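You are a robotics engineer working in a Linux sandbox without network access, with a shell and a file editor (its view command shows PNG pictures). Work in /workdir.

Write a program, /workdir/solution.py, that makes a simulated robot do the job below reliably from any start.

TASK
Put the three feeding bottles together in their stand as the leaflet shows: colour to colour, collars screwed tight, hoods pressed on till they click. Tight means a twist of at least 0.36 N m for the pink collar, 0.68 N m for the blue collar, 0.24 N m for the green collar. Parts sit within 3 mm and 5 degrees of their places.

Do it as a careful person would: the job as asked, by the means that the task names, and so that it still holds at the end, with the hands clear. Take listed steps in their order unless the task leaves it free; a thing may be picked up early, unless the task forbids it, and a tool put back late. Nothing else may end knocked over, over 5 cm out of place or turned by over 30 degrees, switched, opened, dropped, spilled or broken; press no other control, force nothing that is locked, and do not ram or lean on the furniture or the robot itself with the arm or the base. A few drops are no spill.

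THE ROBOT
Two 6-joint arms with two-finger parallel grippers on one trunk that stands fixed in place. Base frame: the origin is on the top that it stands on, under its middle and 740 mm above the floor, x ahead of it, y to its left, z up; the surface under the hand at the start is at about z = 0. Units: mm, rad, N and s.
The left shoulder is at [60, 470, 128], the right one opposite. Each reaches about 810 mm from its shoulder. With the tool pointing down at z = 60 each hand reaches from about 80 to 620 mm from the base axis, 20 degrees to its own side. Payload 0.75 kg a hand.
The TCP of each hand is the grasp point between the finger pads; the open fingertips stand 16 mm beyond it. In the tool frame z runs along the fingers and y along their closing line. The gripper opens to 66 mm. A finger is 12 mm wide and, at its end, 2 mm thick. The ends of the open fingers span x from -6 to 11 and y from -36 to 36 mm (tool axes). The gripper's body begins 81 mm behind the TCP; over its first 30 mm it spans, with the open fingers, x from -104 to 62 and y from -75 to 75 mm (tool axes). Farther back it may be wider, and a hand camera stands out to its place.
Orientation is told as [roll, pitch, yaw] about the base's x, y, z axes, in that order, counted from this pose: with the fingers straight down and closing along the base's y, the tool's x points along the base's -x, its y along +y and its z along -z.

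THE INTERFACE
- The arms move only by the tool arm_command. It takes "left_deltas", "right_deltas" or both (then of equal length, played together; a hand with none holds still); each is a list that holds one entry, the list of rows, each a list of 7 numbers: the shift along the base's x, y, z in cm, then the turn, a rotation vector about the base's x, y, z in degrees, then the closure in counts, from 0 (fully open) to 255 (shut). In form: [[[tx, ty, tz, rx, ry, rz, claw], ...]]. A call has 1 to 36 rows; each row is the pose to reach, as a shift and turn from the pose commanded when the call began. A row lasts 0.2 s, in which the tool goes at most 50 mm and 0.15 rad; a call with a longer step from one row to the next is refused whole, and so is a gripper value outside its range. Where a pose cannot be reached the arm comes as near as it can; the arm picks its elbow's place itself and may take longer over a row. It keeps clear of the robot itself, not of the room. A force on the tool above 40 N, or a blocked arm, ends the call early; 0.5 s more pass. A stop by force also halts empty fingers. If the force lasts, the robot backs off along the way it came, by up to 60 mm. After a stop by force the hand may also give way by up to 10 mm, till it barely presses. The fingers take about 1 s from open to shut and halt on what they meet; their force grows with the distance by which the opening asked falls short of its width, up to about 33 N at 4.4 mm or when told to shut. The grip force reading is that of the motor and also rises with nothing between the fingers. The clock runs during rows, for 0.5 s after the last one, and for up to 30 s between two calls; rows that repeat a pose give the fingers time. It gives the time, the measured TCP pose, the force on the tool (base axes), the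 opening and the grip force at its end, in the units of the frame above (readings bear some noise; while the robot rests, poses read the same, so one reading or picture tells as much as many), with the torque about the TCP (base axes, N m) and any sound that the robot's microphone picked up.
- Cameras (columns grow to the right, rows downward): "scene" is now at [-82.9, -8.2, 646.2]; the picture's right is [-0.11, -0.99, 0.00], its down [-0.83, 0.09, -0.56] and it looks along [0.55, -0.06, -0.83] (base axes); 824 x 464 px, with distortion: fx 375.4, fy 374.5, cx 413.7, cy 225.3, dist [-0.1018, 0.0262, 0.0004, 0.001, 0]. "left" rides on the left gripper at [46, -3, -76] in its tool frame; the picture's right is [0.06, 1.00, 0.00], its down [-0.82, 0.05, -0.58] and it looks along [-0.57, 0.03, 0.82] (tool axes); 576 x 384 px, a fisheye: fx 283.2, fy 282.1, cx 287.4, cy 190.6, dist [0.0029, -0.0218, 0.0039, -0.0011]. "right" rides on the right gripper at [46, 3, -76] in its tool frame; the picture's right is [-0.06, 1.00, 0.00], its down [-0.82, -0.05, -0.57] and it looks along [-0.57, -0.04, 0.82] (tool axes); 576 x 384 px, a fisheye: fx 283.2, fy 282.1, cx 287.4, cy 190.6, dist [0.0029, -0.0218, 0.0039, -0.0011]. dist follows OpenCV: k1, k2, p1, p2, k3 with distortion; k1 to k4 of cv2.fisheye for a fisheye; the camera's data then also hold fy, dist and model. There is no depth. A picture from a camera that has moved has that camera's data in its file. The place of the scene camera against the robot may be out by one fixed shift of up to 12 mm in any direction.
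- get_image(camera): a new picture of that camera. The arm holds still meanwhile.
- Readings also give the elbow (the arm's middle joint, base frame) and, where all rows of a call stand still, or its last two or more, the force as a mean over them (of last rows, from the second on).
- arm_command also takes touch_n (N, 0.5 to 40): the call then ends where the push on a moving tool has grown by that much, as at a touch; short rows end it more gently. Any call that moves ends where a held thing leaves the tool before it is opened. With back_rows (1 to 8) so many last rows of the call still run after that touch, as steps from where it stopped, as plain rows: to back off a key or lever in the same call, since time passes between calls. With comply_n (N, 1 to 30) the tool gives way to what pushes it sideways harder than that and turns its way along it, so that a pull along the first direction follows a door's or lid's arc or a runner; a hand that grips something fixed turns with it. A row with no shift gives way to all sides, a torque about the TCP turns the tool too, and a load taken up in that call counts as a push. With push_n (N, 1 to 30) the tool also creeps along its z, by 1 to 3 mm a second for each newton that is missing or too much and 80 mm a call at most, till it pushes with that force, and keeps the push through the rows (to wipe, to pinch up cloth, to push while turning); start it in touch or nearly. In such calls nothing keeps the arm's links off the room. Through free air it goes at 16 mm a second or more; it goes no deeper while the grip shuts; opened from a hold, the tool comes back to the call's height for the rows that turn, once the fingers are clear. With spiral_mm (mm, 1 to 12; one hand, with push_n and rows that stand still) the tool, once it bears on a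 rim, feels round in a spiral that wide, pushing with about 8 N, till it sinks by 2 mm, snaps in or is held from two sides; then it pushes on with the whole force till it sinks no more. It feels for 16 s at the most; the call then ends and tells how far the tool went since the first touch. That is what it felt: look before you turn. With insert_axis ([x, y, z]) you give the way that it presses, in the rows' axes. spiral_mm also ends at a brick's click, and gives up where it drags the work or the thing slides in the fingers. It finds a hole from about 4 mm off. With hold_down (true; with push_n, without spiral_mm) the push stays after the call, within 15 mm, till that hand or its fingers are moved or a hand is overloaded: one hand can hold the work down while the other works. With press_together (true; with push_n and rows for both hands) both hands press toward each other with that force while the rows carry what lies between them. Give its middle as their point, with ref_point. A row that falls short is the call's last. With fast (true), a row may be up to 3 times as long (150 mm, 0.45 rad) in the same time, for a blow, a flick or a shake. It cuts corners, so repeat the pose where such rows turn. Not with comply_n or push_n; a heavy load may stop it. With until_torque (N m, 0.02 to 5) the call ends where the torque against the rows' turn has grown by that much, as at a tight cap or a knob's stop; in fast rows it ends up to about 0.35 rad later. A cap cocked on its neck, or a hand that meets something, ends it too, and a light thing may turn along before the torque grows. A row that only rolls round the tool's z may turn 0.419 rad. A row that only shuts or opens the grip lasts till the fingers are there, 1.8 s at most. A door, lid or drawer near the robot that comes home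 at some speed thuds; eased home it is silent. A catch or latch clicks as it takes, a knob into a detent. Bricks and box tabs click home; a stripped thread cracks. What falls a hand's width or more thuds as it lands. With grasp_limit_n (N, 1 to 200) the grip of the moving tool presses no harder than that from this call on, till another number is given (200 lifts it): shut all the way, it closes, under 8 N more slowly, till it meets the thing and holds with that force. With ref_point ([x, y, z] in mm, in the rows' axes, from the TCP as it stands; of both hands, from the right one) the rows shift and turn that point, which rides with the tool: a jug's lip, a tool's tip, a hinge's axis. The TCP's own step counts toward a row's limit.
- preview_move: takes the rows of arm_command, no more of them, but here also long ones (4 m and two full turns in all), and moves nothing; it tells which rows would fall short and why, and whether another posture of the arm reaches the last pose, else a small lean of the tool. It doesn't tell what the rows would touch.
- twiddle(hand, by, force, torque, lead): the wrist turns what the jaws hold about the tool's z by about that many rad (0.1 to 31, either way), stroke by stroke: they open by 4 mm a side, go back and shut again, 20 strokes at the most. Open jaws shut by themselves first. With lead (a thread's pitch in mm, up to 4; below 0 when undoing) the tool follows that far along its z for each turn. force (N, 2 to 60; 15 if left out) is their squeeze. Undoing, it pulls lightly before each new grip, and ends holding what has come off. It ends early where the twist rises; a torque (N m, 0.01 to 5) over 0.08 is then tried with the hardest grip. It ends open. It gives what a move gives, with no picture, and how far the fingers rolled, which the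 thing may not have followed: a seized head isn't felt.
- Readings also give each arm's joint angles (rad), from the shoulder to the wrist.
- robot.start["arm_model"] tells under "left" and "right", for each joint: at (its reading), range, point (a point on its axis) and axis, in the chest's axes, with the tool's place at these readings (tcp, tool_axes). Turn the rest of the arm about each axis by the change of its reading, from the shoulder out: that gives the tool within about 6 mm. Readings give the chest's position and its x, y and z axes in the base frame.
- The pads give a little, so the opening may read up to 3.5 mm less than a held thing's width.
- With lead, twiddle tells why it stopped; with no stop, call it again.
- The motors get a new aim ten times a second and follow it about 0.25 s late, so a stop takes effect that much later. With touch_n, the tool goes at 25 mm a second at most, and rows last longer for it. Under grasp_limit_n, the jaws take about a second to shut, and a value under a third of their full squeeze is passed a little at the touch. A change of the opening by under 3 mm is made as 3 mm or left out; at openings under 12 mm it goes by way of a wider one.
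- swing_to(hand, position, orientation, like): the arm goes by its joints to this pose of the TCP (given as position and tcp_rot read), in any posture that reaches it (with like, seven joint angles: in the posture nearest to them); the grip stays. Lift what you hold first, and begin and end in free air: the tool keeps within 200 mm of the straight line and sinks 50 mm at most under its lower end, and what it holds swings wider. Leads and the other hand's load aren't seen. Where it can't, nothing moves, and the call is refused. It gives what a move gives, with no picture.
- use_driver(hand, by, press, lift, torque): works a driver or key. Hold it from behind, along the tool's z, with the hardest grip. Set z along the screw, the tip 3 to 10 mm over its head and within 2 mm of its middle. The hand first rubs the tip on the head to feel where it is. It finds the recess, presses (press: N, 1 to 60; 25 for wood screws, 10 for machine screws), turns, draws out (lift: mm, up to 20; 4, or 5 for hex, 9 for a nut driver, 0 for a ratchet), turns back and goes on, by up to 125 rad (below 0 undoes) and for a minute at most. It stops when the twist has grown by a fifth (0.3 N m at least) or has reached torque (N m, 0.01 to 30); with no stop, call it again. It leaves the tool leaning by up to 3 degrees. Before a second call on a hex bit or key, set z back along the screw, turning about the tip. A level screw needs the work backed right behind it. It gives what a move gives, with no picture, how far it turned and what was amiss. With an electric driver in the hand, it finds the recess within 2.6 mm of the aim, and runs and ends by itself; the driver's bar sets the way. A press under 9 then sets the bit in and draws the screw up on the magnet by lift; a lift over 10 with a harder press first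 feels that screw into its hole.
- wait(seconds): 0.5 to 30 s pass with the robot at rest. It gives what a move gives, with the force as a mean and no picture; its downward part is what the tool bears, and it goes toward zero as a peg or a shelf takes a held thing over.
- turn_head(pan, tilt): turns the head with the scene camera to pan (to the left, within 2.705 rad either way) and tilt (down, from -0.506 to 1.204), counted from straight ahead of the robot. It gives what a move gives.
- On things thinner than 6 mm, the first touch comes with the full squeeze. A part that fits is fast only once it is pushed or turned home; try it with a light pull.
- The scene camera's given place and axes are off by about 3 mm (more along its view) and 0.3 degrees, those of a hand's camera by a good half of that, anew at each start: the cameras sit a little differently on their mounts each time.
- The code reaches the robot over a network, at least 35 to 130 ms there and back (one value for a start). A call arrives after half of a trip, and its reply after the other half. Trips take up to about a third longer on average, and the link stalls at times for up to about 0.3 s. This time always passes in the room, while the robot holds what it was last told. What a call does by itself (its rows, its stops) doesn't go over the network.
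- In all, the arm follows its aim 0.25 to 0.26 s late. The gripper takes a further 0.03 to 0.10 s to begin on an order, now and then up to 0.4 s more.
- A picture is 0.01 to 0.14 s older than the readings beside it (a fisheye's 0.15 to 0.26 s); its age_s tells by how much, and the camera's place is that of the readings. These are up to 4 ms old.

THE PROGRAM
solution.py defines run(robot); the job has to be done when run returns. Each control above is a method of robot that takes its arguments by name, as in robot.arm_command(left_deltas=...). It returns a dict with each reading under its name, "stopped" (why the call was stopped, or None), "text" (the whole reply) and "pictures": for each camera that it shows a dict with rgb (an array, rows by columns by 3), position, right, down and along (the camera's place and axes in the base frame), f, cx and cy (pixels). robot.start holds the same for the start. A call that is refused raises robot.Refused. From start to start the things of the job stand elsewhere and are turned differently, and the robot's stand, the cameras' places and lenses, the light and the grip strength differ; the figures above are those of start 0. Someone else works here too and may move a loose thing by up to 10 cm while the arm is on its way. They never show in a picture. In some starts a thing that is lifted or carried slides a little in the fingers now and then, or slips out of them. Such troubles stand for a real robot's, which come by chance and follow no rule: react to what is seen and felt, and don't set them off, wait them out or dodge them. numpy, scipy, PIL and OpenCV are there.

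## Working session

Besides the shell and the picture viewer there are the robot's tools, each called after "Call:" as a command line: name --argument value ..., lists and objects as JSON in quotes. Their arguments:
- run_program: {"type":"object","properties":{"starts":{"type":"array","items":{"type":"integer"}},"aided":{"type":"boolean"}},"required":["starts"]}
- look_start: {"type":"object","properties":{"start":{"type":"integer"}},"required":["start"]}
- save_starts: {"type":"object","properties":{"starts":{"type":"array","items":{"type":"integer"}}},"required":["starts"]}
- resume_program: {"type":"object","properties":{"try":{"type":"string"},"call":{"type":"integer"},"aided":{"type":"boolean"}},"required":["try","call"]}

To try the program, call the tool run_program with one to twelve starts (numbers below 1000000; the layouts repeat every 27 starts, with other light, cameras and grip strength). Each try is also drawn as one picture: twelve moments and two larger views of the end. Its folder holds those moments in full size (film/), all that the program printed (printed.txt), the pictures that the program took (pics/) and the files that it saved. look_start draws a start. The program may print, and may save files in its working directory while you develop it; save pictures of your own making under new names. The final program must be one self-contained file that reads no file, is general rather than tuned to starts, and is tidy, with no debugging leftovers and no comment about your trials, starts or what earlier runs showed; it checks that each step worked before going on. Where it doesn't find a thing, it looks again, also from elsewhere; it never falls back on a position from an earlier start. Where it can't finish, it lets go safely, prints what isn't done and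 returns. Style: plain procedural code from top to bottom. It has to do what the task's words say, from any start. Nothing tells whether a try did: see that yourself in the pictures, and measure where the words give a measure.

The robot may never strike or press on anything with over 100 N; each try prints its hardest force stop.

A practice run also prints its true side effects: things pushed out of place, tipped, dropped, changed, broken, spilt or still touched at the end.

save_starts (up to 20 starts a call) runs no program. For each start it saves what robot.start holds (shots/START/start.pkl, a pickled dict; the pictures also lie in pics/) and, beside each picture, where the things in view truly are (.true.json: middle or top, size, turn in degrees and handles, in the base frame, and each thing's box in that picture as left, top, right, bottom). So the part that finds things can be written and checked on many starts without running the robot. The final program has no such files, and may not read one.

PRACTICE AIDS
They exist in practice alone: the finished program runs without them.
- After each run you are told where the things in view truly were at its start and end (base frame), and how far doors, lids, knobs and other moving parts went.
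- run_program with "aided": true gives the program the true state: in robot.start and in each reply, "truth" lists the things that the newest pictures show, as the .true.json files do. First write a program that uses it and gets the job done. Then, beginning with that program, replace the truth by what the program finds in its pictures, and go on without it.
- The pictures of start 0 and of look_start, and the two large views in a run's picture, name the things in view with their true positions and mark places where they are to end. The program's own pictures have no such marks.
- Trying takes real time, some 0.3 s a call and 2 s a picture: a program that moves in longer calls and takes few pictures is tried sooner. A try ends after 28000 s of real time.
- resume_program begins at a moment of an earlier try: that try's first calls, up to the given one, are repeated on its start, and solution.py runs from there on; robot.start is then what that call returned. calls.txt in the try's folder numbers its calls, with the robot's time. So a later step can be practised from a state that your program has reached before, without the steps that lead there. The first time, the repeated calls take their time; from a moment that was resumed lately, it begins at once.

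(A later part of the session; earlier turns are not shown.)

Call:
run_program --starts '[541,543,544,546,548,550,552,554,556,558,561,565]'

```text
start 541: the program ran to its end; ended at 1019 s after 691 calls; force stops 0; side effects: none; picture: runs/028_start541/film.png
truly, at the start (base frame, mm): bottle stand middle [475.0, -26.0, 24.0], turned 91.0 degrees; pink feeding bottle middle [414.0, 263.0, 71.0], turned 91.0 degrees; latex teat middle [614.0, -263.0, 31.0], turned 91.0 degrees; blue feeding bottle middle [407.0, -334.0, 71.0], turned 141.0 degrees; latex teat middle [621.0, -200.0, 31.0], turned -45.0 degrees; green feeding bottle middle [457.0, -214.0, 71.0], turned -133.0 degrees; latex teat middle [388.0, -49.0, 31.0], turned -163.0 degrees; pink collar middle [623.0, 65.0, 20.0], turned -42.0 degrees; pink hood middle [565.0, -389.0, 30.0], turned -21.0 degrees; blue collar middle [590.0, 234.0, 20.0], turned -14.0 degrees; blue hood middle [499.0, 294.0, 32.0], turned 37.0 degrees; green collar middle [659.0, -62.0, 20.0], turned -101.0 degrees; green hood middle [434.0, 154.0, 32.0], turned -75.0 degrees; bottle leaflet middle [195.0, -86.0, 133.0], turned 95.0 degrees; bottle mat middle [510.0, -25.0, 4.0], turned 91.0 degrees; orange t-shirt middle [313.0, 508.0, 32.0], its own corners (two of the hem, then the upper outer ends) [[317.0, 429.0, 1.0], [309.0, 501.0, 1.0], [411.0, 557.0, 1.0], [236.0, 453.0, 1.0]], the middle of its top edge [336.0, 592.0, 5.0], 20% lying open
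truly, at the end (base frame, mm): bottle stand middle [455.0, -64.0, 24.0], turned -169.0 degrees; pink feeding bottle middle [538.0, -46.0, 81.0], turned 176.0 degrees; blue feeding bottle middle [455.0, -65.0, 81.0], turned 132.0 degrees; green feeding bottle middle [372.0, -81.0, 81.0], turned -139.0 degrees; pink collar middle [538.0, -46.0, 141.0], turned -164.0 degrees; pink hood middle [538.0, -46.0, 170.0], turned -42.0 degrees; blue collar middle [454.0, -65.0, 141.0], turned 160.0 degrees; blue hood middle [454.0, -65.0, 170.0], turned 37.0 degrees; green collar middle [372.0, -81.0, 141.0], turned -170.0 degrees; green hood middle [372.0, -81.0, 170.0], turned -132.0 degrees; orange t-shirt middle [313.0, 508.0, 32.0], its own corners (two of the hem, then the upper outer ends) [[317.0, 429.0, 1.0], [309.0, 501.0, 1.0], [411.0, 557.0, 1.0], [236.0, 453.0, 1.0]], the middle of its top edge [336.0, 592.0, 5.0], 20% lying open; bottle leaflet middle [195.0, -86.0, 133.0], turned 95.0 degrees
Setback: stopped in row 5 (left hand): the held thing left the tool; the commanded pose is now the measured one
Setback: the pink collar needs another grip

start 543: the program ran to its end; ended at 990 s after 635 calls; force stops 0; side effects: none; picture: runs/028_start543/film.png
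truly, at the start (base frame, mm): bottle stand middle [467.0, -20.0, 24.0], turned 90.0 degrees; pink feeding bottle middle [412.0, 270.0, 71.0], turned 90.0 degrees; latex teat middle [602.0, -260.0, 31.0], turned 90.0 degrees; blue feeding bottle middle [424.0, -463.0, 27.0], turned 2.0 degrees; latex teat middle [638.0, 101.0, 31.0], turned 106.0 degrees; green feeding bottle middle [392.0, -240.0, 71.0], turned -97.0 degrees; latex teat middle [374.0, 96.0, 31.0], turned 11.0 degrees; pink collar middle [378.0, 169.0, 20.0], turned 156.0 degrees; pink hood middle [539.0, -392.0, 29.0], turned -53.0 degrees; blue collar middle [640.0, 237.0, 20.0], turned -160.0 degrees; blue hood middle [482.0, 313.0, 32.0], turned 88.0 degrees; green collar middle [526.0, -239.0, 20.0], turned -94.0 degrees; green hood middle [358.0, 21.0, 32.0], turned -27.0 degrees; bottle leaflet middle [196.0, -7.0, 133.0], turned 90.0 degrees; bottle mat middle [502.0, -20.0, 4.0], turned 90.0 degrees; orange t-shirt middle [313.0, 508.0, 32.0], its own corners (two of the hem, then the upper outer ends) [[317.0, 429.0, 1.0], [309.0, 501.0, 1.0], [411.0, 557.0, 1.0], [236.0, 453.0, 1.0]], the middle of its top edge [336.0, 592.0, 5.0], 20% lying open
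truly, at the end (base frame, mm): bottle stand middle [451.0, -92.0, 24.0], turned -158.0 degrees; pink feeding bottle middle [528.0, -58.0, 81.0], turned 23.0 degrees; blue feeding bottle middle [452.0, -94.0, 81.0], turned 112.0 degrees; green feeding bottle middle [372.0, -124.0, 81.0], turned -94.0 degrees; pink collar middle [528.0, -58.0, 141.0], turned 162.0 degrees; pink hood middle [528.0, -58.0, 170.0], turned -77.0 degrees; blue collar middle [452.0, -93.0, 141.0], turned 34.0 degrees; blue hood middle [452.0, -93.0, 170.0], turned -26.0 degrees; green collar middle [372.0, -124.0, 141.0], turned 167.0 degrees; green hood middle [372.0, -124.0, 170.0], turned -71.0 degrees; orange t-shirt middle [313.0, 508.0, 32.0], its own corners (two of the hem, then the upper outer ends) [[317.0, 429.0, 1.0], [309.0, 501.0, 1.0], [411.0, 557.0, 1.0], [236.0, 453.0, 1.0]], the middle of its top edge [336.0, 592.0, 5.0], 20% lying open

start 544: the program ran to its end; ended at 954 s after 640 calls; force stops 0; side effects: none; picture: runs/028_start544/film.png
truly, at the start (base frame, mm): bottle stand middle [467.0, -120.0, 24.0], turned 90.0 degrees; pink feeding bottle middle [444.0, 156.0, 71.0], turned -129.0 degrees; latex teat middle [602.0, -360.0, 31.0], turned 90.0 degrees; blue feeding bottle middle [377.0, -463.0, 71.0], turned -136.0 degrees; latex teat middle [571.0, -233.0, 31.0], turned -63.0 degrees; green feeding bottle middle [618.0, -111.0, 71.0], turned 127.0 degrees; latex teat middle [670.0, -190.0, 26.0], turned -66.0 degrees; pink collar middle [606.0, 24.0, 20.0], turned 5.0 degrees; pink hood middle [494.0, -418.0, 32.0], turned -124.0 degrees; blue collar middle [659.0, 175.0, 18.0], turned -71.0 degrees; blue hood middle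 [543.0, 228.0, 32.0], turned -2.0 degrees; green collar middle [359.0, -222.0, 20.0], turned 66.0 degrees; green hood middle [367.0, -43.0, 32.0], turned 100.0 degrees; bottle leaflet middle [194.0, -102.0, 133.0], turned 92.0 degrees; orange t-shirt middle [313.0, 408.0, 32.0], its own corners (two of the hem, then the upper outer ends) [[317.0, 329.0, 1.0], [309.0, 401.0, 1.0], [411.0, 457.0, 1.0], [236.0, 353.0, 1.0]], the middle of its top edge [336.0, 492.0, 5.0], 20% lying open; bottle mat middle [502.0, -120.0, 4.0], turned 90.0 degrees
truly, at the end (base frame, mm): bottle stand middle [462.0, -37.0, 24.0], turned -9.0 degrees; pink feeding bottle middle [378.0, -23.0, 81.0], turned 126.0 degrees; blue feeding bottle middle [462.0, -39.0, 81.0], turned -50.0 degrees; green feeding bottle middle [546.0, -50.0, 81.0], turned -166.0 degrees; pink collar middle [378.0, -23.0, 141.0], turned -122.0 degrees; pink hood middle [378.0, -23.0, 170.0], turned -147.0 degrees; blue collar middle [462.0, -39.0, 141.0], turned -138.0 degrees; blue hood middle [462.0, -39.0, 170.0], turned 2.0 degrees; green collar middle [546.0, -50.0, 141.0], turned -56.0 degrees; green hood middle [546.0, -50.0, 170.0], turned -9.0 degrees; orange t-shirt middle [313.0, 408.0, 32.0], its own corners (two of the hem, then the upper outer ends) [[317.0, 329.0, 1.0], [309.0, 401.0, 1.0], [411.0, 457.0, 1.0], [236.0, 353.0, 1.0]], the middle of its top edge [336.0, 492.0, 5.0], 20% lying open; bottle leaflet middle [194.0, -102.0, 133.0], turned 92.0 degrees; bottle mat middle [501.0, -121.0, 4.0], turned 90.0 degrees
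Setback: the latex teat needs another grip

start 546: the program ran to its end; ended at 987 s after 672 calls; force stops 0; side effects: none; picture: runs/028_start546/film.png
truly, at the start (base frame, mm): bottle stand middle [467.0, -20.0, 24.0], turned 89.0 degrees; pink feeding bottle middle [415.0, 270.0, 71.0], turned 89.0 degrees; latex teat middle [599.0, -262.0, 31.0], turned 89.0 degrees; blue feeding bottle middle [609.0, -337.0, 71.0], turned -145.0 degrees; latex teat middle [361.0, -177.0, 31.0], turned -31.0 degrees; green feeding bottle middle [465.0, -235.0, 71.0], turned -95.0 degrees; latex teat middle [667.0, 158.0, 27.0], turned 81.0 degrees; pink collar middle [367.0, 79.0, 20.0], turned 155.0 degrees; pink hood middle [374.0, -384.0, 30.0], turned -3.0 degrees; blue collar middle [597.0, 278.0, 20.0], turned -108.0 degrees; blue hood middle [401.0, 356.0, 28.0], turned -115.0 degrees; green collar middle [363.0, -64.0, 20.0], turned -107.0 degrees; green hood middle [448.0, 182.0, 32.0], turned 8.0 degrees; bottle leaflet middle [205.0, -54.0, 133.0], turned 87.0 degrees; bottle mat middle [502.0, -21.0, 4.0], turned 89.0 degrees; orange t-shirt middle [313.0, 508.0, 32.0], its own corners (two of the hem, then the upper outer ends) [[317.0, 429.0, 1.0], [309.0, 501.0, 1.0], [411.0, 557.0, 1.0], [236.0, 453.0, 1.0]], the middle of its top edge [336.0, 592.0, 5.0], 20% lying open
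truly, at the end (base frame, mm): bottle stand middle [466.0, 62.0, 24.0], turned 170.0 degrees; pink feeding bottle middle [550.0, 48.0, 81.0], turned 45.0 degrees; blue feeding bottle middle [466.0, 61.0, 81.0], turned -111.0 degrees; green feeding bottle middle [384.0, 77.0, 81.0], turned -43.0 degrees; pink collar middle [550.0, 48.0, 141.0], turned 22.0 degrees; pink hood middle [550.0, 48.0, 170.0], turned 140.0 degrees; blue collar middle [466.0, 61.0, 141.0], turned 157.0 degrees; blue hood middle [466.0, 61.0, 170.0], turned 123.0 degrees; green collar middle [384.0, 77.0, 141.0], turned -87.0 degrees; green hood middle [384.0, 77.0, 170.0], turned 135.0 degrees; orange t-shirt middle [313.0, 508.0, 32.0], its own corners (two of the hem, then the upper outer ends) [[317.0, 429.0, 1.0], [309.0, 501.0, 1.0], [411.0, 557.0, 1.0], [236.0, 453.0, 1.0]], the middle of its top edge [336.0, 592.0, 5.0], 20% lying open; bottle leaflet middle [205.0, -54.0, 133.0], turned 87.0 degrees

start 548: the program ran to its end; ended at 1056 s after 683 calls; force stops 0; side effects: none; picture: runs/028_start548/film.png
truly, at the start (base frame, mm): bottle stand middle [471.0, -71.0, 24.0], turned 89.0 degrees; pink feeding bottle middle [520.0, 375.0, 27.0], turned -9.0 degrees; latex teat middle [603.0, -313.0, 31.0], turned 89.0 degrees; blue feeding bottle middle [370.0, -372.0, 71.0], turned -31.0 degrees; latex teat middle [384.0, -168.0, 31.0], turned 5.0 degrees; green feeding bottle middle [515.0, -246.0, 71.0], turned -100.0 degrees; latex teat middle [561.0, 45.0, 31.0], turned 29.0 degrees; pink collar middle [453.0, 132.0, 20.0], turned -38.0 degrees; pink hood middle [555.0, -391.0, 32.0], turned -71.0 degrees; blue collar middle [633.0, 161.0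, 20.0], turned 178.0 degrees; blue hood middle [422.0, 223.0, 32.0], turned -81.0 degrees; green collar middle [673.0, -30.0, 17.0], turned -66.0 degrees; green hood middle [371.0, -33.0, 32.0], turned -24.0 degrees; bottle leaflet middle [200.0, -38.0, 133.0], turned 96.0 degrees; bottle mat middle [506.0, -72.0, 4.0], turned 89.0 degrees; orange t-shirt middle [313.0, 458.0, 32.0], its own corners (two of the hem, then the upper outer ends) [[317.0, 379.0, 1.0], [309.0, 451.0, 1.0], [411.0, 507.0, 1.0], [236.0, 403.0, 1.0]], the middle of its top edge [336.0, 542.0, 5.0], 20% lying open
truly, at the end (base frame, mm): bottle stand middle [472.0, -64.0, 24.0], turned 0.0 degrees; pink feeding bottle middle [387.0, -63.0, 81.0], turned 104.0 degrees; blue feeding bottle middle [472.0, -65.0, 81.0], turned -14.0 degrees; green feeding bottle middle [556.0, -63.0, 81.0], turned -2.0 degrees; pink collar middle [387.0, -63.0, 141.0], turned 102.0 degrees; pink hood middle [387.0, -63.0, 170.0], turned -26.0 degrees; blue collar middle [472.0, -65.0, 141.0], turned 87.0 degrees; blue hood middle [472.0, -65.0, 170.0], turned -46.0 degrees; green collar middle [556.0, -63.0, 141.0], turned -165.0 degrees; green hood middle [556.0, -63.0, 170.0], turned 65.0 degrees; orange t-shirt middle [313.0, 458.0, 32.0], its own corners (two of the hem, then the upper outer ends) [[317.0, 379.0, 1.0], [309.0, 451.0, 1.0], [411.0, 507.0, 1.0], [236.0, 403.0, 1.0]], the middle of its top edge [336.0, 542.0, 5.0], 20% lying open; bottle leaflet middle [200.0, -38.0, 133.0], turned 96.0 degrees
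Setback: can't bring the collar to its place

start 550: the program ran to its end; ended at 965 s after 650 calls; force stops 0; side effects: none; picture: runs/028_start550/film.png
truly, at the start (base frame, mm): bottle stand middle [470.0, -152.0, 24.0], turned -1.0 degrees; pink feeding bottle middle [405.0, 276.0, 71.0], turned -11.0 degrees; latex teat middle [602.0, -310.0, 31.0], turned 90.0 degrees; blue feeding bottle middle [420.0, -371.0, 71.0], turned 170.0 degrees; latex teat middle [673.0, -298.0, 23.0], turned 49.0 degrees; green feeding bottle middle [362.0, -264.0, 71.0], turned 156.0 degrees; latex teat middle [383.0, 50.0, 31.0], turned 110.0 degrees; pink collar middle [635.0, -18.0, 20.0], turned -45.0 degrees; pink hood middle [567.0, -443.0, 29.0], turned -146.0 degrees; blue collar middle [549.0, 211.0, 20.0], turned 133.0 degrees; blue hood middle [531.0, 303.0, 29.0], turned 18.0 degrees; green collar middle [437.0, -46.0, 20.0], turned 125.0 degrees; green hood middle [620.0, 99.0, 32.0], turned -153.0 degrees; bottle leaflet middle [203.0, -17.0, 133.0], turned 92.0 degrees; bottle mat middle [502.0, -70.0, 4.0], turned 90.0 degrees; orange t-shirt middle [313.0, 458.0, 32.0], its own corners (two of the hem, then the upper outer ends) [[317.0, 379.0, 1.0], [309.0, 451.0, 1.0], [411.0, 507.0, 1.0], [236.0, 403.0, 1.0]], the middle of its top edge [336.0, 542.0, 5.0], 20% lying open
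truly, at the end (base frame, mm): bottle stand middle [458.0, -86.0, 24.0], turned 11.0 degrees; pink feeding bottle middle [375.0, -101.0, 81.0], turned -93.0 degrees; blue feeding bottle middle [458.0, -87.0, 81.0], turned 175.0 degrees; green feeding bottle middle [541.0, -70.0, 81.0], turned -176.0 degrees; pink collar middle [375.0, -101.0, 141.0], turned -151.0 degrees; pink hood middle [375.0, -101.0, 170.0], turned 133.0 degrees; blue collar middle [458.0, -87.0, 141.0], turned -15.0 degrees; blue hood middle [458.0, -87.0, 170.0], turned -111.0 degrees; green collar middle [541.0, -70.0, 141.0], turned 136.0 degrees; green hood middle [541.0, -70.0, 170.0], turned 143.0 degrees; orange t-shirt middle [313.0, 458.0, 32.0], its own corners (two of the hem, then the upper outer ends) [[317.0, 379.0, 1.0], [309.0, 451.0, 1.0], [411.0, 507.0, 1.0], [236.0, 403.0, 1.0]], the middle of its top edge [336.0, 542.0, 5.0], 20% lying open
Setback: can't bring the teat to its place

start 552: the program ran to its end; ended at 1252 s after 782 calls; force stops 0; side effects: none; picture: runs/028_start552/film.png
truly, at the start (base frame, mm): bottle stand middle [467.0, -20.0, 24.0], turned 90.0 degrees; pink feeding bottle middle [412.0, 270.0, 71.0], turned 90.0 degrees; latex teat middle [602.0, -260.0, 31.0], turned 90.0 degrees; blue feeding bottle middle [459.0, -322.0, 71.0], turned -14.0 degrees; latex teat middle [353.0, -148.0, 31.0], turned -114.0 degrees; green feeding bottle middle [425.0, -233.0, 71.0], turned 117.0 degrees; latex teat middle [545.0, 208.0, 31.0], turned 37.0 degrees; pink collar middle [622.0, 21.0, 20.0], turned -108.0 degrees; pink hood middle [559.0, -327.0, 32.0], turned -10.0 degrees; blue collar middle [638.0, 298.0,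 20.0], turned 123.0 degrees; blue hood middle [490.0, 288.0, 32.0], turned 69.0 degrees; green collar middle [633.0, -84.0, 20.0], turned 28.0 degrees; green hood middle [360.0, 109.0, 32.0], turned 77.0 degrees; bottle leaflet middle [203.0, 2.0, 133.0], turned 91.0 degrees; bottle mat middle [502.0, -20.0, 4.0], turned 90.0 degrees; orange t-shirt middle [313.0, 508.0, 32.0], its own corners (two of the hem, then the upper outer ends) [[317.0, 429.0, 1.0], [309.0, 501.0, 1.0], [411.0, 557.0, 1.0], [236.0, 453.0, 1.0]], the middle of its top edge [336.0, 592.0, 5.0], 20% lying open
truly, at the end (base frame, mm): bottle stand middle [438.0, -36.0, 23.0], turned -180.0 degrees; pink feeding bottle middle [522.0, -34.0, 80.0], turned 41.0 degrees; blue feeding bottle middle [437.0, -35.0, 79.0], turned 175.0 degrees; latex teat middle [436.0, -35.0, 159.0], turned 114.0 degrees; green feeding bottle middle [354.0, -36.0, 79.0], turned 111.0 degrees; pink collar middle [522.0, -34.0, 141.0], turned 169.0 degrees; pink hood middle [521.0, -34.0, 170.0], turned 33.0 degrees; blue collar middle [436.0, -35.0, 146.0], turned -108.0 degrees; blue hood middle [489.0, 288.0, 32.0], turned 69.0 degrees; green collar middle [353.0, -36.0, 139.0], turned -43.0 degrees; green hood middle [353.0, -36.0, 168.0], turned 165.0 degrees; orange t-shirt middle [313.0, 508.0, 32.0], its own corners (two of the hem, then the upper outer ends) [[317.0, 429.0, 1.0], [309.0, 501.0, 1.0], [411.0, 557.0, 1.0], [236.0, 453.0, 1.0]], the middle of its top edge [336.0, 592.0, 5.0], 20% lying open
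Setback: the left hand didn't get hold of the bottle
Setback: the left hand didn't get hold of the bottle
Setback: the left hand didn't get hold of the bottle
Setback: the left hand didn't get hold of the bottle
Setback: the left hand didn't get hold of the bottle
Setback: the left hand didn't get hold of the bottle
Setback: the left hand didn't get hold of the bottle
Setback: the blue collar has gone from its seat
Setback: the latex teat has gone from its seat
Setback: the blue bottle has gone from its seat
Setback: the latex teat isn't where it was
Setback: the latex teat isn't where it was
Setback: the latex teat isn't where it was
Setback: the latex teat isn't where it was
Setback: the latex teat isn't where it was
Setback: the latex teat isn't where it was
Setback: the latex teat isn't where it was
Setback: the latex teat isn't where it was
Not done: the teat of the blue bottle isn't in place
Not done: the collar of the blue bottle isn't in place
Not done: the hood of the blue bottle isn't in place

start 554: the program ran to its end; ended at 988 s after 660 calls; force stops 0; side effects: none; picture: runs/028_start554/film.png
truly, at the start (base frame, mm): bottle stand middle [445.0, 33.0, 24.0], turned 97.0 degrees; pink feeding bottle middle [402.0, 290.0, 71.0], turned -6.0 degrees; latex teat middle [602.0, -260.0, 31.0], turned 90.0 degrees; blue feeding bottle middle [574.0, -367.0, 71.0], turned -165.0 degrees; latex teat middle [678.0, -177.0, 23.0], turned -55.0 degrees; green feeding bottle middle [369.0, -201.0, 71.0], turned 160.0 degrees; latex teat middle [553.0, 205.0, 31.0], turned 52.0 degrees; pink collar middle [621.0, -26.0, 20.0], turned 130.0 degrees; pink hood middle [462.0, -416.0, 24.0], turned -86.0 degrees; blue collar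 middle [607.0, 339.0, 18.0], turned 166.0 degrees; blue hood middle [489.0, 310.0, 32.0], turned -159.0 degrees; green collar middle [459.0, -233.0, 20.0], turned 155.0 degrees; green hood middle [646.0, 191.0, 32.0], turned 7.0 degrees; bottle leaflet middle [205.0, 91.0, 133.0], turned 98.0 degrees; bottle mat middle [502.0, -20.0, 4.0], turned 90.0 degrees; orange t-shirt middle [313.0, 508.0, 32.0], its own corners (two of the hem, then the upper outer ends) [[317.0, 429.0, 1.0], [309.0, 501.0, 1.0], [411.0, 557.0, 1.0], [236.0, 453.0, 1.0]], the middle of its top edge [336.0, 592.0, 5.0], 20% lying open
truly, at the end (base frame, mm): bottle stand middle [456.0, 81.0, 24.0], turned 168.0 degrees; pink feeding bottle middle [538.0, 64.0, 81.0], turned -63.0 degrees; blue feeding bottle middle [457.0, 81.0, 81.0], turned -167.0 degrees; green feeding bottle middle [373.0, 98.0, 81.0], turned -168.0 degrees; pink collar middle [538.0, 64.0, 141.0], turned 71.0 degrees; pink hood middle [538.0, 64.0, 170.0], turned -130.0 degrees; blue collar middle [457.0, 81.0, 141.0], turned 124.0 degrees; blue hood middle [457.0, 81.0, 170.0], turned 169.0 degrees; green collar middle [373.0, 98.0, 141.0], turned 158.0 degrees; green hood middle [373.0, 98.0, 170.0], turned 60.0 degrees; orange t-shirt middle [313.0, 508.0, 32.0], its own corners (two of the hem, then the upper outer ends) [[317.0, 429.0, 1.0], [309.0, 501.0, 1.0], [411.0, 557.0, 1.0], [236.0, 453.0, 1.0]], the middle of its top edge [336.0, 592.0, 5.0], 20% lying open; bottle leaflet middle [205.0, 91.0, 133.0], turned 98.0 degrees
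Setback: the blue collar needs another grip
Setback: the blue collar isn't where it was
Setback: the blue collar isn't where it was
Setback: the blue collar needs another grip
Setback: the blue collar needs another grip

start 556: the program ran to its end; ended at 1051 s after 682 calls; force stops 0; side effects: none; picture: runs/028_start556/film.png
truly, at the start (base frame, mm): bottle stand middle [465.0, -19.0, 24.0], turned 90.0 degrees; pink feeding bottle middle [424.0, 312.0, 71.0], turned 74.0 degrees; latex teat middle [601.0, -259.0, 31.0], turned 90.0 degrees; blue feeding bottle middle [377.0, -423.0, 63.0], turned 79.0 degrees; latex teat middle [647.0, 16.0, 31.0], turned -69.0 degrees; green feeding bottle middle [382.0, -249.0, 71.0], turned 130.0 degrees; latex teat middle [378.0, -124.0, 31.0], turned -91.0 degrees; pink collar middle [500.0, 158.0, 20.0], turned 17.0 degrees; pink hood middle [588.0, -384.0, 30.0], turned -65.0 degrees; blue collar middle [633.0, 284.0, 20.0], turned 126.0 degrees; blue hood middle [541.0, 275.0, 32.0], turned 132.0 degrees; green collar middle [661.0, -65.0, 17.0], turned 2.0 degrees; green hood middle [367.0, 135.0, 32.0], turned 15.0 degrees; bottle leaflet middle [193.0, 9.0, 133.0], turned 97.0 degrees; bottle mat middle [500.0, -19.0, 4.0], turned 90.0 degrees
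truly, at the end (base frame, mm): bottle stand middle [457.0, 38.0, 24.0], turned 10.0 degrees; pink feeding bottle middle [373.0, 23.0, 81.0], turned 65.0 degrees; blue feeding bottle middle [458.0, 38.0, 81.0], turned 135.0 degrees; green feeding bottle middle [541.0, 51.0, 81.0], turned 146.0 degrees; pink collar middle [373.0, 23.0, 141.0], turned -38.0 degrees; pink hood middle [373.0, 23.0, 170.0], turned -95.0 degrees; blue collar middle [458.0, 38.0, 141.0], turned 122.0 degrees; blue hood middle [458.0, 38.0, 170.0], turned -13.0 degrees; green collar middle [541.0, 51.0, 141.0], turned 33.0 degrees; green hood middle [541.0, 51.0, 170.0], turned 59.0 degrees; orange t-shirt middle [313.0, 508.0, 32.0], its own corners (two of the hem, then the upper outer ends) [[317.0, 429.0, 1.0], [309.0, 501.0, 1.0], [411.0, 557.0, 1.0], [236.0, 453.0, 1.0]], the middle of its top edge [336.0, 592.0, 5.0], 20% lying open

start 558: the program ran to its end; ended at 977 s after 623 calls; force stops 0; side effects: none; picture: runs/028_start558/film.png
truly, at the start (base frame, mm): bottle stand middle [467.0, -70.0, 24.0], turned 90.0 degrees; pink feeding bottle middle [409.0, 340.0, 63.0], turned 92.0 degrees; latex teat middle [564.0, -314.0, 31.0], turned 164.0 degrees; blue feeding bottle middle [475.0, -336.0, 71.0], turned -80.0 degrees; latex teat middle [569.0, -217.0, 31.0], turned 3.0 degrees; green feeding bottle middle [640.0, -88.0, 71.0], turned 79.0 degrees; latex teat middle [617.0, 38.0, 31.0], turned 168.0 degrees; pink collar middle [677.0, 138.0, 16.0], turned 6.0 degrees; pink hood middle [620.0, -399.0, 32.0], turned -159.0 degrees; blue collar middle [639.0, 235.0, 20.0], turned -166.0 degrees; blue hood middle [465.0, 207.0, 32.0],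 turned 176.0 degrees; green collar middle [491.0, -246.0, 20.0], turned 82.0 degrees; green hood middle [364.0, 102.0, 32.0], turned 84.0 degrees; bottle leaflet middle [211.0, 34.0, 133.0], turned 90.0 degrees; bottle mat middle [502.0, -70.0, 4.0], turned 90.0 degrees; orange t-shirt middle [313.0, 458.0, 32.0], its own corners (two of the hem, then the upper outer ends) [[317.0, 379.0, 1.0], [309.0, 451.0, 1.0], [411.0, 507.0, 1.0], [236.0, 403.0, 1.0]], the middle of its top edge [336.0, 542.0, 5.0], 20% lying open
truly, at the end (base frame, mm): bottle stand middle [449.0, -87.0, 24.0], turned -158.0 degrees; pink feeding bottle middle [527.0, -53.0, 81.0], turned -21.0 degrees; blue feeding bottle middle [450.0, -88.0, 81.0], turned -86.0 degrees; green feeding bottle middle [370.0, -118.0, 81.0], turned 108.0 degrees; pink collar middle [527.0, -53.0, 141.0], turned -127.0 degrees; pink hood middle [527.0, -53.0, 170.0], turned -56.0 degrees; blue collar middle [450.0, -88.0, 141.0], turned 46.0 degrees; blue hood middle [450.0, -88.0, 170.0], turned -114.0 degrees; green collar middle [370.0, -118.0, 141.0], turned 16.0 degrees; green hood middle [370.0, -118.0, 170.0], turned 13.0 degrees; orange t-shirt middle [313.0, 458.0, 32.0], its own corners (two of the hem, then the upper outer ends) [[317.0, 379.0, 1.0], [309.0, 451.0, 1.0], [411.0, 507.0, 1.0], [236.0, 403.0, 1.0]], the middle of its top edge [336.0, 542.0, 5.0], 20% lying open; bottle leaflet middle [211.0, 34.0, 133.0], turned 90.0 degrees
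Setback: the right hand didn't get hold of the ring
Setback: the stand has been moved

start 561: the program ran to its end; ended at 983 s after 668 calls; force stops 0; side effects: none; picture: runs/028_start561/film.png
truly, at the start (base frame, mm): bottle stand middle [458.0, 3.0, 24.0], turned 15.0 degrees; pink feeding bottle middle [415.0, 287.0, 71.0], turned -152.0 degrees; latex teat middle [602.0, -260.0, 31.0], turned 90.0 degrees; blue feeding bottle middle [381.0, -472.0, 27.0], turned 0.0 degrees; latex teat middle [636.0, -114.0, 31.0], turned -57.0 degrees; green feeding bottle middle [448.0, -187.0, 71.0], turned -152.0 degrees; latex teat middle [637.0, 17.0, 31.0], turned 143.0 degrees; pink collar middle [507.0, 175.0, 20.0], turned 90.0 degrees; pink hood middle [523.0, -338.0, 32.0], turned -60.0 degrees; blue collar middle [600.0, 275.0, 20.0], turned 39.0 degrees; blue hood middle [513.0, 309.0, 32.0], turned -104.0 degrees; green collar middle [554.0, -172.0, 20.0], turned 43.0 degrees; green hood middle [381.0, 176.0, 32.0], turned -164.0 degrees; bottle leaflet middle [197.0, -40.0, 133.0], turned 92.0 degrees; bottle mat middle [502.0, -20.0, 4.0], turned 90.0 degrees; orange t-shirt middle [313.0, 508.0, 32.0], its own corners (two of the hem, then the upper outer ends) [[317.0, 429.0, 1.0], [309.0, 501.0, 1.0], [411.0, 557.0, 1.0], [236.0, 453.0, 1.0]], the middle of its top edge [336.0, 592.0, 5.0], 20% lying open
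truly, at the end (base frame, mm): bottle stand middle [459.0, -66.0, 24.0], turned 12.0 degrees; pink feeding bottle middle [377.0, -83.0, 81.0], turned 129.0 degrees; blue feeding bottle middle [459.0, -67.0, 81.0], turned -100.0 degrees; green feeding bottle middle [543.0, -48.0, 81.0], turned -113.0 degrees; pink collar middle [377.0, -83.0, 141.0], turned -15.0 degrees; pink hood middle [377.0, -83.0, 170.0], turned -7.0 degrees; blue collar middle [459.0, -67.0, 141.0], turned -159.0 degrees; blue hood middle [459.0, -67.0, 170.0], turned 151.0 degrees; green collar middle [543.0, -48.0, 141.0], turned 2.0 degrees; green hood middle [543.0, -48.0, 170.0], turned -101.0 degrees; orange t-shirt middle [313.0, 508.0, 32.0], its own corners (two of the hem, then the upper outer ends) [[317.0, 429.0, 1.0], [309.0, 501.0, 1.0], [411.0, 557.0, 1.0], [236.0, 453.0, 1.0]], the middle of its top edge [336.0, 592.0, 5.0], 20% lying open; bottle leaflet middle [197.0, -40.0, 133.0], turned 92.0 degrees

start 565: the program ran to its end; ended at 1085 s after 695 calls; force stops 0; side effects: none; picture: runs/028_start565/film.png
truly, at the start (base frame, mm): bottle stand middle [474.0, -23.0, 24.0], turned 89.0 degrees; pink feeding bottle middle [425.0, 419.0, 27.0], turned -179.0 degrees; latex teat middle [606.0, -264.0, 31.0], turned 89.0 degrees; blue feeding bottle middle [266.0, -345.0, 27.0], turned -93.0 degrees; latex teat middle [378.0, -221.0, 31.0], turned 9.0 degrees; green feeding bottle middle [519.0, -219.0, 71.0], turned -80.0 degrees; latex teat middle [676.0, 205.0, 27.0], turned 170.0 degrees; pink collar middle [683.0, 56.0, 16.0], turned -81.0 degrees; pink hood middle [533.0, -381.0, 31.0], turned 38.0 degrees; blue collar middle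 [607.0, 309.0, 20.0], turned 154.0 degrees; blue hood middle [530.0, 273.0, 32.0], turned 177.0 degrees; green collar middle [667.0, -172.0, 17.0], turned -147.0 degrees; green hood middle [380.0, 114.0, 32.0], turned 0.0 degrees; bottle leaflet middle [198.0, -7.0, 133.0], turned 91.0 degrees; bottle mat middle [509.0, -23.0, 4.0], turned 89.0 degrees; orange t-shirt middle [313.0, 508.0, 32.0], its own corners (two of the hem, then the upper outer ends) [[317.0, 429.0, 1.0], [309.0, 501.0, 1.0], [411.0, 557.0, 1.0], [236.0, 453.0, 1.0]], the middle of its top edge [336.0, 592.0, 5.0], 20% lying open
truly, at the end (base frame, mm): bottle stand middle [455.0, -67.0, 24.0], turned -171.0 degrees; pink feeding bottle middle [539.0, -53.0, 81.0], turned -68.0 degrees; blue feeding bottle middle [454.0, -67.0, 81.0], turned 155.0 degrees; green feeding bottle middle [371.0, -81.0, 81.0], turned -81.0 degrees; pink collar middle [539.0, -53.0, 141.0], turned 172.0 degrees; pink hood middle [539.0, -53.0, 170.0], turned 26.0 degrees; blue collar middle [454.0, -67.0, 141.0], turned 68.0 degrees; blue hood middle [454.0, -67.0, 170.0], turned 176.0 degrees; green collar middle [371.0, -81.0, 141.0], turned 153.0 degrees; green hood middle [371.0, -81.0, 170.0], turned 81.0 degrees; orange t-shirt middle [313.0, 508.0, 32.0], its own corners (two of the hem, then the upper outer ends) [[317.0, 429.0, 1.0], [309.0, 501.0, 1.0], [411.0, 557.0, 1.0], [236.0, 453.0, 1.0]], the middle of its top edge [336.0, 592.0, 5.0], 20% lying open
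```

View /workdir/runs/028_start552/film.png

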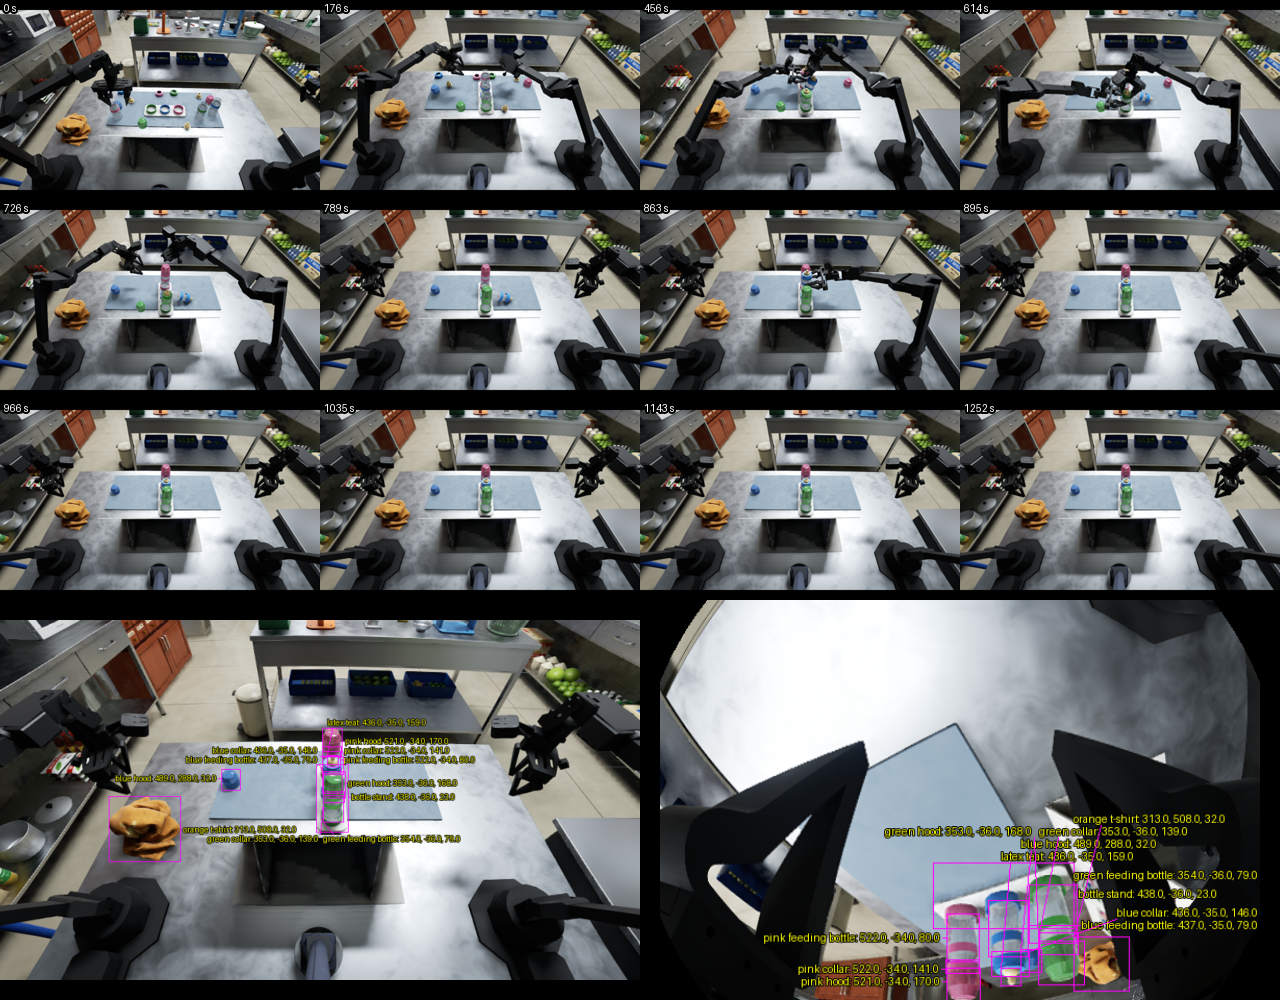

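```bash
cd /workdir; cat clean.py m2.py; ls runs/028_start552 runs/028_start552/film; sed -n 1,5p runs/028_start552/calls.txt | cut -c1-300; wc runs/028_start552/calls.txt; cat runs/028_start552/printed.txt | head -30
```

```text
"""Views of a clean run, rebuilt from its pictures."""
from lib import *
from scipy.spatial.transform import Rotation
def files(d):
    return sorted([(int(os.path.basename(f).split('_')[0])-1,os.path.basename(f).split('_')[1][:-4],f) for f in glob.glob(d+'/pics/*.png')])
def pic(f):
    j=json.load(open(f[:-4]+'.json')); j['rgb']=cv2.imread(f)[...,::-1]; j.setdefault('model','pinhole'); return j
def set_hand(m,h,j,w=66):
    p,R=m.told_pose(j); A=R@m.MOUNT[h][1].T; tcp=p-A@m.MOUNT[h][0]; q=m.inverse(m.AS_READ[h],tcp,A)
    m.READING.update({h+'_position':tcp,h+'_tcp_rot':Rotation.from_matrix(A@m.FINGERS_DOWN).as_euler('xyz'),h+'_joint angles':np.insert(q,2,0),h+'_width':w})
def view(m,F,n,widths={}):
    for h in m.HANDS:
        k=min((x for x in F if x[1]==h),key=lambda x:abs(x[0]-n)); set_hand(m,h,json.load(open(k[2][:-4]+'.json')),widths.get(h,66))
    k=[x for x in F if x[0]==n][0]; v=m.take_view(One({'pictures':{k[1]:pic(k[2])}}),k[1]); v['i']=n; return v
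def open_run(d):
    m=fresh(); F=files(d); m.MOUNT.update(pickle.load(open(sorted(glob.glob('/workdir/runs/024_start54/ck*.pkl'))[0],'rb'))['MOUNT'])
    c='/tmp/clean_'+os.path.basename(d)+'.pkl'
    if not os.path.exists(c):
        V=[view(m,F,x[0]) for x in [x for x in F if x[0]>=0][:20]]
        m.calibrate(V); pickle.dump((m.ERRORS,m.THINGS,m.ROOM,m.GAINS),open(c,'wb'))
        m=fresh(); m.MOUNT.update(pickle.load(open(sorted(glob.glob('/workdir/runs/024_start54/ck*.pkl'))[0],'rb'))['MOUNT'])
    E,T,R,G=pickle.load(open(c,'rb')); m.correct_cameras(E,[]); m.THINGS[:]=T; m.ROOM.update(R); m.GAINS.update(G)
    return m,F
def put_stand(m,centres,upto):
    for col,c in centres.items():
        r=[t for t in m.THINGS if t['kind']=='ring' and t['colour']==col][0]; r['foot']=np.array([*c,18.])
        for kind in m.PARTS[:upto[col]]:
            old=[t for t in m.THINGS if t['kind']==kind and not t['ring'] and t['colour'] in (col,'latex')][0]; old.update(m.seat_of(kind,r))
"""python3 m2.py RUN START CALL,CALL,... [crop] -> v/a.png; pictures of a clean run by call number"""
import cv2,numpy as np,glob,sys,os
d=f'/workdir/runs/{sys.argv[1]}_start{sys.argv[2]}'
P={int(os.path.basename(f).split('_')[0])-1:f for f in glob.glob(d+'/pics/*.png')}
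ims=[]
for n in sys.argv[3].split(','):
    n=max(k for k in P if k<=int(n)); f=P[n]
    im=cv2.imread(f); im=im if im.shape[1]==576 else im[40:424,124:700].copy()
    if len(sys.argv)>4: im=im[60:330,120:456].copy()
    cv2.putText(im,f'{n} {f.split("_")[-1][:-4]}',(4,16),0,0.5,(0,255,255),1); ims.append(im)
w=(2 if len(ims)<=4 else 3) if len(sys.argv)<=4 else 4
while len(ims)%w: ims.append(0*ims[0])
o=np.vstack([np.hstack(ims[i:i+w]) for i in range(0,len(ims),w)])
if w==3: o=cv2.resize(o,None,fx=.8,fy=.8,interpolation=cv2.INTER_AREA)
cv2.imwrite('/workdir/v/a.png',o)
runs/028_start552:
calls.txt
film
film.png
pics
printed.txt
solution.py

runs/028_start552/film:
00_0s.png
01_176s.png
02_456s.png
03_614s.png
04_726s.png
05_789s.png
06_863s.png
07_895s.png
08_966s.png
09_1035s.png
10_1143s.png
11_1252s.png
1 0.8 s swing_to
2 1.6 s swing_to
3 2.8 s turn_head
4 5.7 s arm_command
5 5.8 s get_image
  782  3128 17971 runs/028_start552/calls.txt
Setback: the left hand didn't get hold of the bottle
Setback: the left hand didn't get hold of the bottle
Setback: the left hand didn't get hold of the bottle
Setback: the left hand didn't get hold of the bottle
Setback: the left hand didn't get hold of the bottle
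Setback: the left hand didn't get hold of the bottle
Setback: the left hand didn't get hold of the bottle
Setback: the blue collar has gone from its seat
Setback: the latex teat has gone from its seat
Setback: the blue bottle has gone from its seat
Setback: the latex teat isn't where it was
Setback: the latex teat isn't where it was
Setback: the latex teat isn't where it was
Setback: the latex teat isn't where it was
Setback: the latex teat isn't where it was
Setback: the latex teat isn't where it was
Setback: the latex teat isn't where it was
Setback: the latex teat isn't where it was
Not done: the teat of the blue bottle isn't in place
Not done: the collar of the blue bottle isn't in place
Not done: the hood of the blue bottle isn't in place
```

```bash
cd /workdir && python3 - <<'EOF'
import glob,os
C={int(l.split()[0]):l.split()[1] for l in open('runs/028_start552/calls.txt')}
P=sorted((int(os.path.basename(f).split('_')[0])-1,os.path.basename(f).split('_')[1][:-4]) for f in glob.glob('runs/028_start552/pics/*.png'))
print(' '.join(f'{n}({C.get(n)})' for n,c in P if c=='scene'))
EOF
awk '$1>=255 && $1<=385 {printf "%s:%s:%s ", $1,$2,substr($4,1,3)}' runs/028_start552/calls.txt
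```

```text
-1(None) 5(5.8) 9(8.7) 41(80.5) 49(87.2) 56(99.5) 62(106.7) 72(115.4) 78(122.7) 83(128.6) 89(134.4) 98(143.2) 108(152.5) 113(157.1) 117(162.1) 126(172.6) 132(180.5) 137(186.5) 142(190.1) 151(198.9) 156(205.5) 161(210.3) 165(215.7) 176(229.3) 182(235.9) 187(241.6) 192(244.4) 200(255.3) 206(261.4) 211(267.0) 216(269.8) 224(279.5) 230(286.1) 235(293.0) 239(297.6) 248(305.8) 256(315.5) 261(319.6) 266(325.2) 275(337.9) 281(347.0) 286(351.8) 291(362.4) 298(381.5) 374(519.7) 379(524.3) 388(534.9) 397(545.3) 406(555.7) 415(566.2) 424(576.4) 433(587.4) 442(613.4) 450(636.5) 495(716.3) 501(721.2) 509(729.7) 520(742.6) 525(748.8) 530(753.8) 540(765.4) 545(770.5) 553(778.0) 562(788.8) 567(792.0) 572(794.0) 581(816.3) 586(824.1) 588(825.4) 592(830.1) 594(834.9) 610(863.4) 612(865.8) 622(877.1) 626(886.8) 634(900.4) 642(919.5) 647(931.9) 652(941.8) 655(945.8) 667(970.9) 671(980.9) 683(1005.0) 687(1015.1) 699(1039.8) 703(1050.1) 715(1074.6) 719(1085.2) 731(1111.9) 735(1122.0) 747(1148.4) 751(1159.8) 763(1198.9) 767(1214.5) 806(None)
255:313.5:arm 256:315.5:arm 257:315.6:get 258:319.2:arm 259:319.3:get 260:319.4:get 261:319.6:get 262:322.4:arm 263:324.0:arm 264:325.0:arm 265:325.1:get 266:325.2:get 267:325.3:get 268:328.4:arm 269:330.4:arm 270:330.4:get 271:330.6:get 272:330.7:get 273:335.4:arm 274:337.8:arm 275:337.9:get 276:338.0:get 277:338.1:get 278:340.7:arm 279:341.7:arm 280:343.4:arm 281:347.0:arm 282:347.1:get 283:347.2:get 284:347.3:get 285:350.1:arm 286:351.8:arm 287:352.9:arm 288:356.5:arm 289:360.1:arm 290:361.4:arm 291:362.4:arm 292:365.6:arm 293:369.2:arm 294:370.9:arm 295:371.9:arm 296:376.2:arm 297:379.8:arm 298:381.5:arm 299:382.5:arm 300:386.5:arm 301:390.2:arm 302:391.6:arm 303:392.5:arm 304:396.1:arm 305:399.7:arm 306:400.9:arm 307:401.9:arm 308:405.4:arm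 309:409.1:arm 310:410.7:arm 311:411.7:arm 312:416.5:arm 313:420.1:arm 314:421.3:arm 315:422.3:arm 316:425.8:arm 317:429.4:arm 318:430.6:arm 319:431.6:arm 320:436.0:arm 321:439.6:arm 322:440.9:arm 323:442.0:arm 324:448.9:arm 325:450.0:arm 326:451.0:arm 327:452.0:arm 328:456.0:arm 329:456.8:swi 330:458.5:arm 331:459.5:arm 332:460.4:arm 333:461.4:arm 334:462.4:arm 335:465.7:arm 336:469.3:arm 337:471.0:arm 338:472.1:arm 339:476.9:arm 340:478.1:arm 341:479.1:arm 342:480.1:arm 343:481.1:arm 344:482.1:arm 345:483.8:arm 346:484.8:arm 347:486.8:arm 348:488.0:arm 349:490.0:arm 350:490.8:swi 351:494.4:arm 352:494.5:get 353:494.6:get 354:494.7:get 355:496.6:swi 356:498.6:arm 357:498.7:get 358:498.8:get 359:498.9:get 360:501.5:arm 361:503.3:arm 362:504.3:arm 363:505.6:arm 364:507.7:arm 365:509.3:arm 366:509.4:get 367:509.5:get 368:509.6:get 369:512.0:arm 370:513.8:arm 371:514.7:arm 372:516.1:arm 373:518.1:arm 374:519.7:arm 375:519.8:get 376:519.9:get 377:520.0:get 378:522.5:arm 379:524.3:arm 380:525.2:arm 381:526.6:arm 382:528.6:arm 383:530.2:arm 384:530.3:get 385:530.5:get 
```

```bash
cd /workdir && python3 - <<'EOF'
import cv2,numpy as np,glob,os
ims=[]
for n in (239,248,256,261,266,275,281,286,291,298,374,379):
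    im=cv2.imread(f'runs/028_start552/pics/{n+1:03d}_scene.png')[90:290,280:600]; im=cv2.resize(im,None,fx=1.3,fy=1.3,interpolation=cv2.INTER_CUBIC)
    cv2.putText(im,str(n),(4,16),0,0.6,(0,255,255),2); ims.append(im)
cv2.imwrite('v/a.png',np.vstack([np.hstack(ims[i:i+3]) for i in range(0,12,3)]))
EOF
```

```text
(no output)
```

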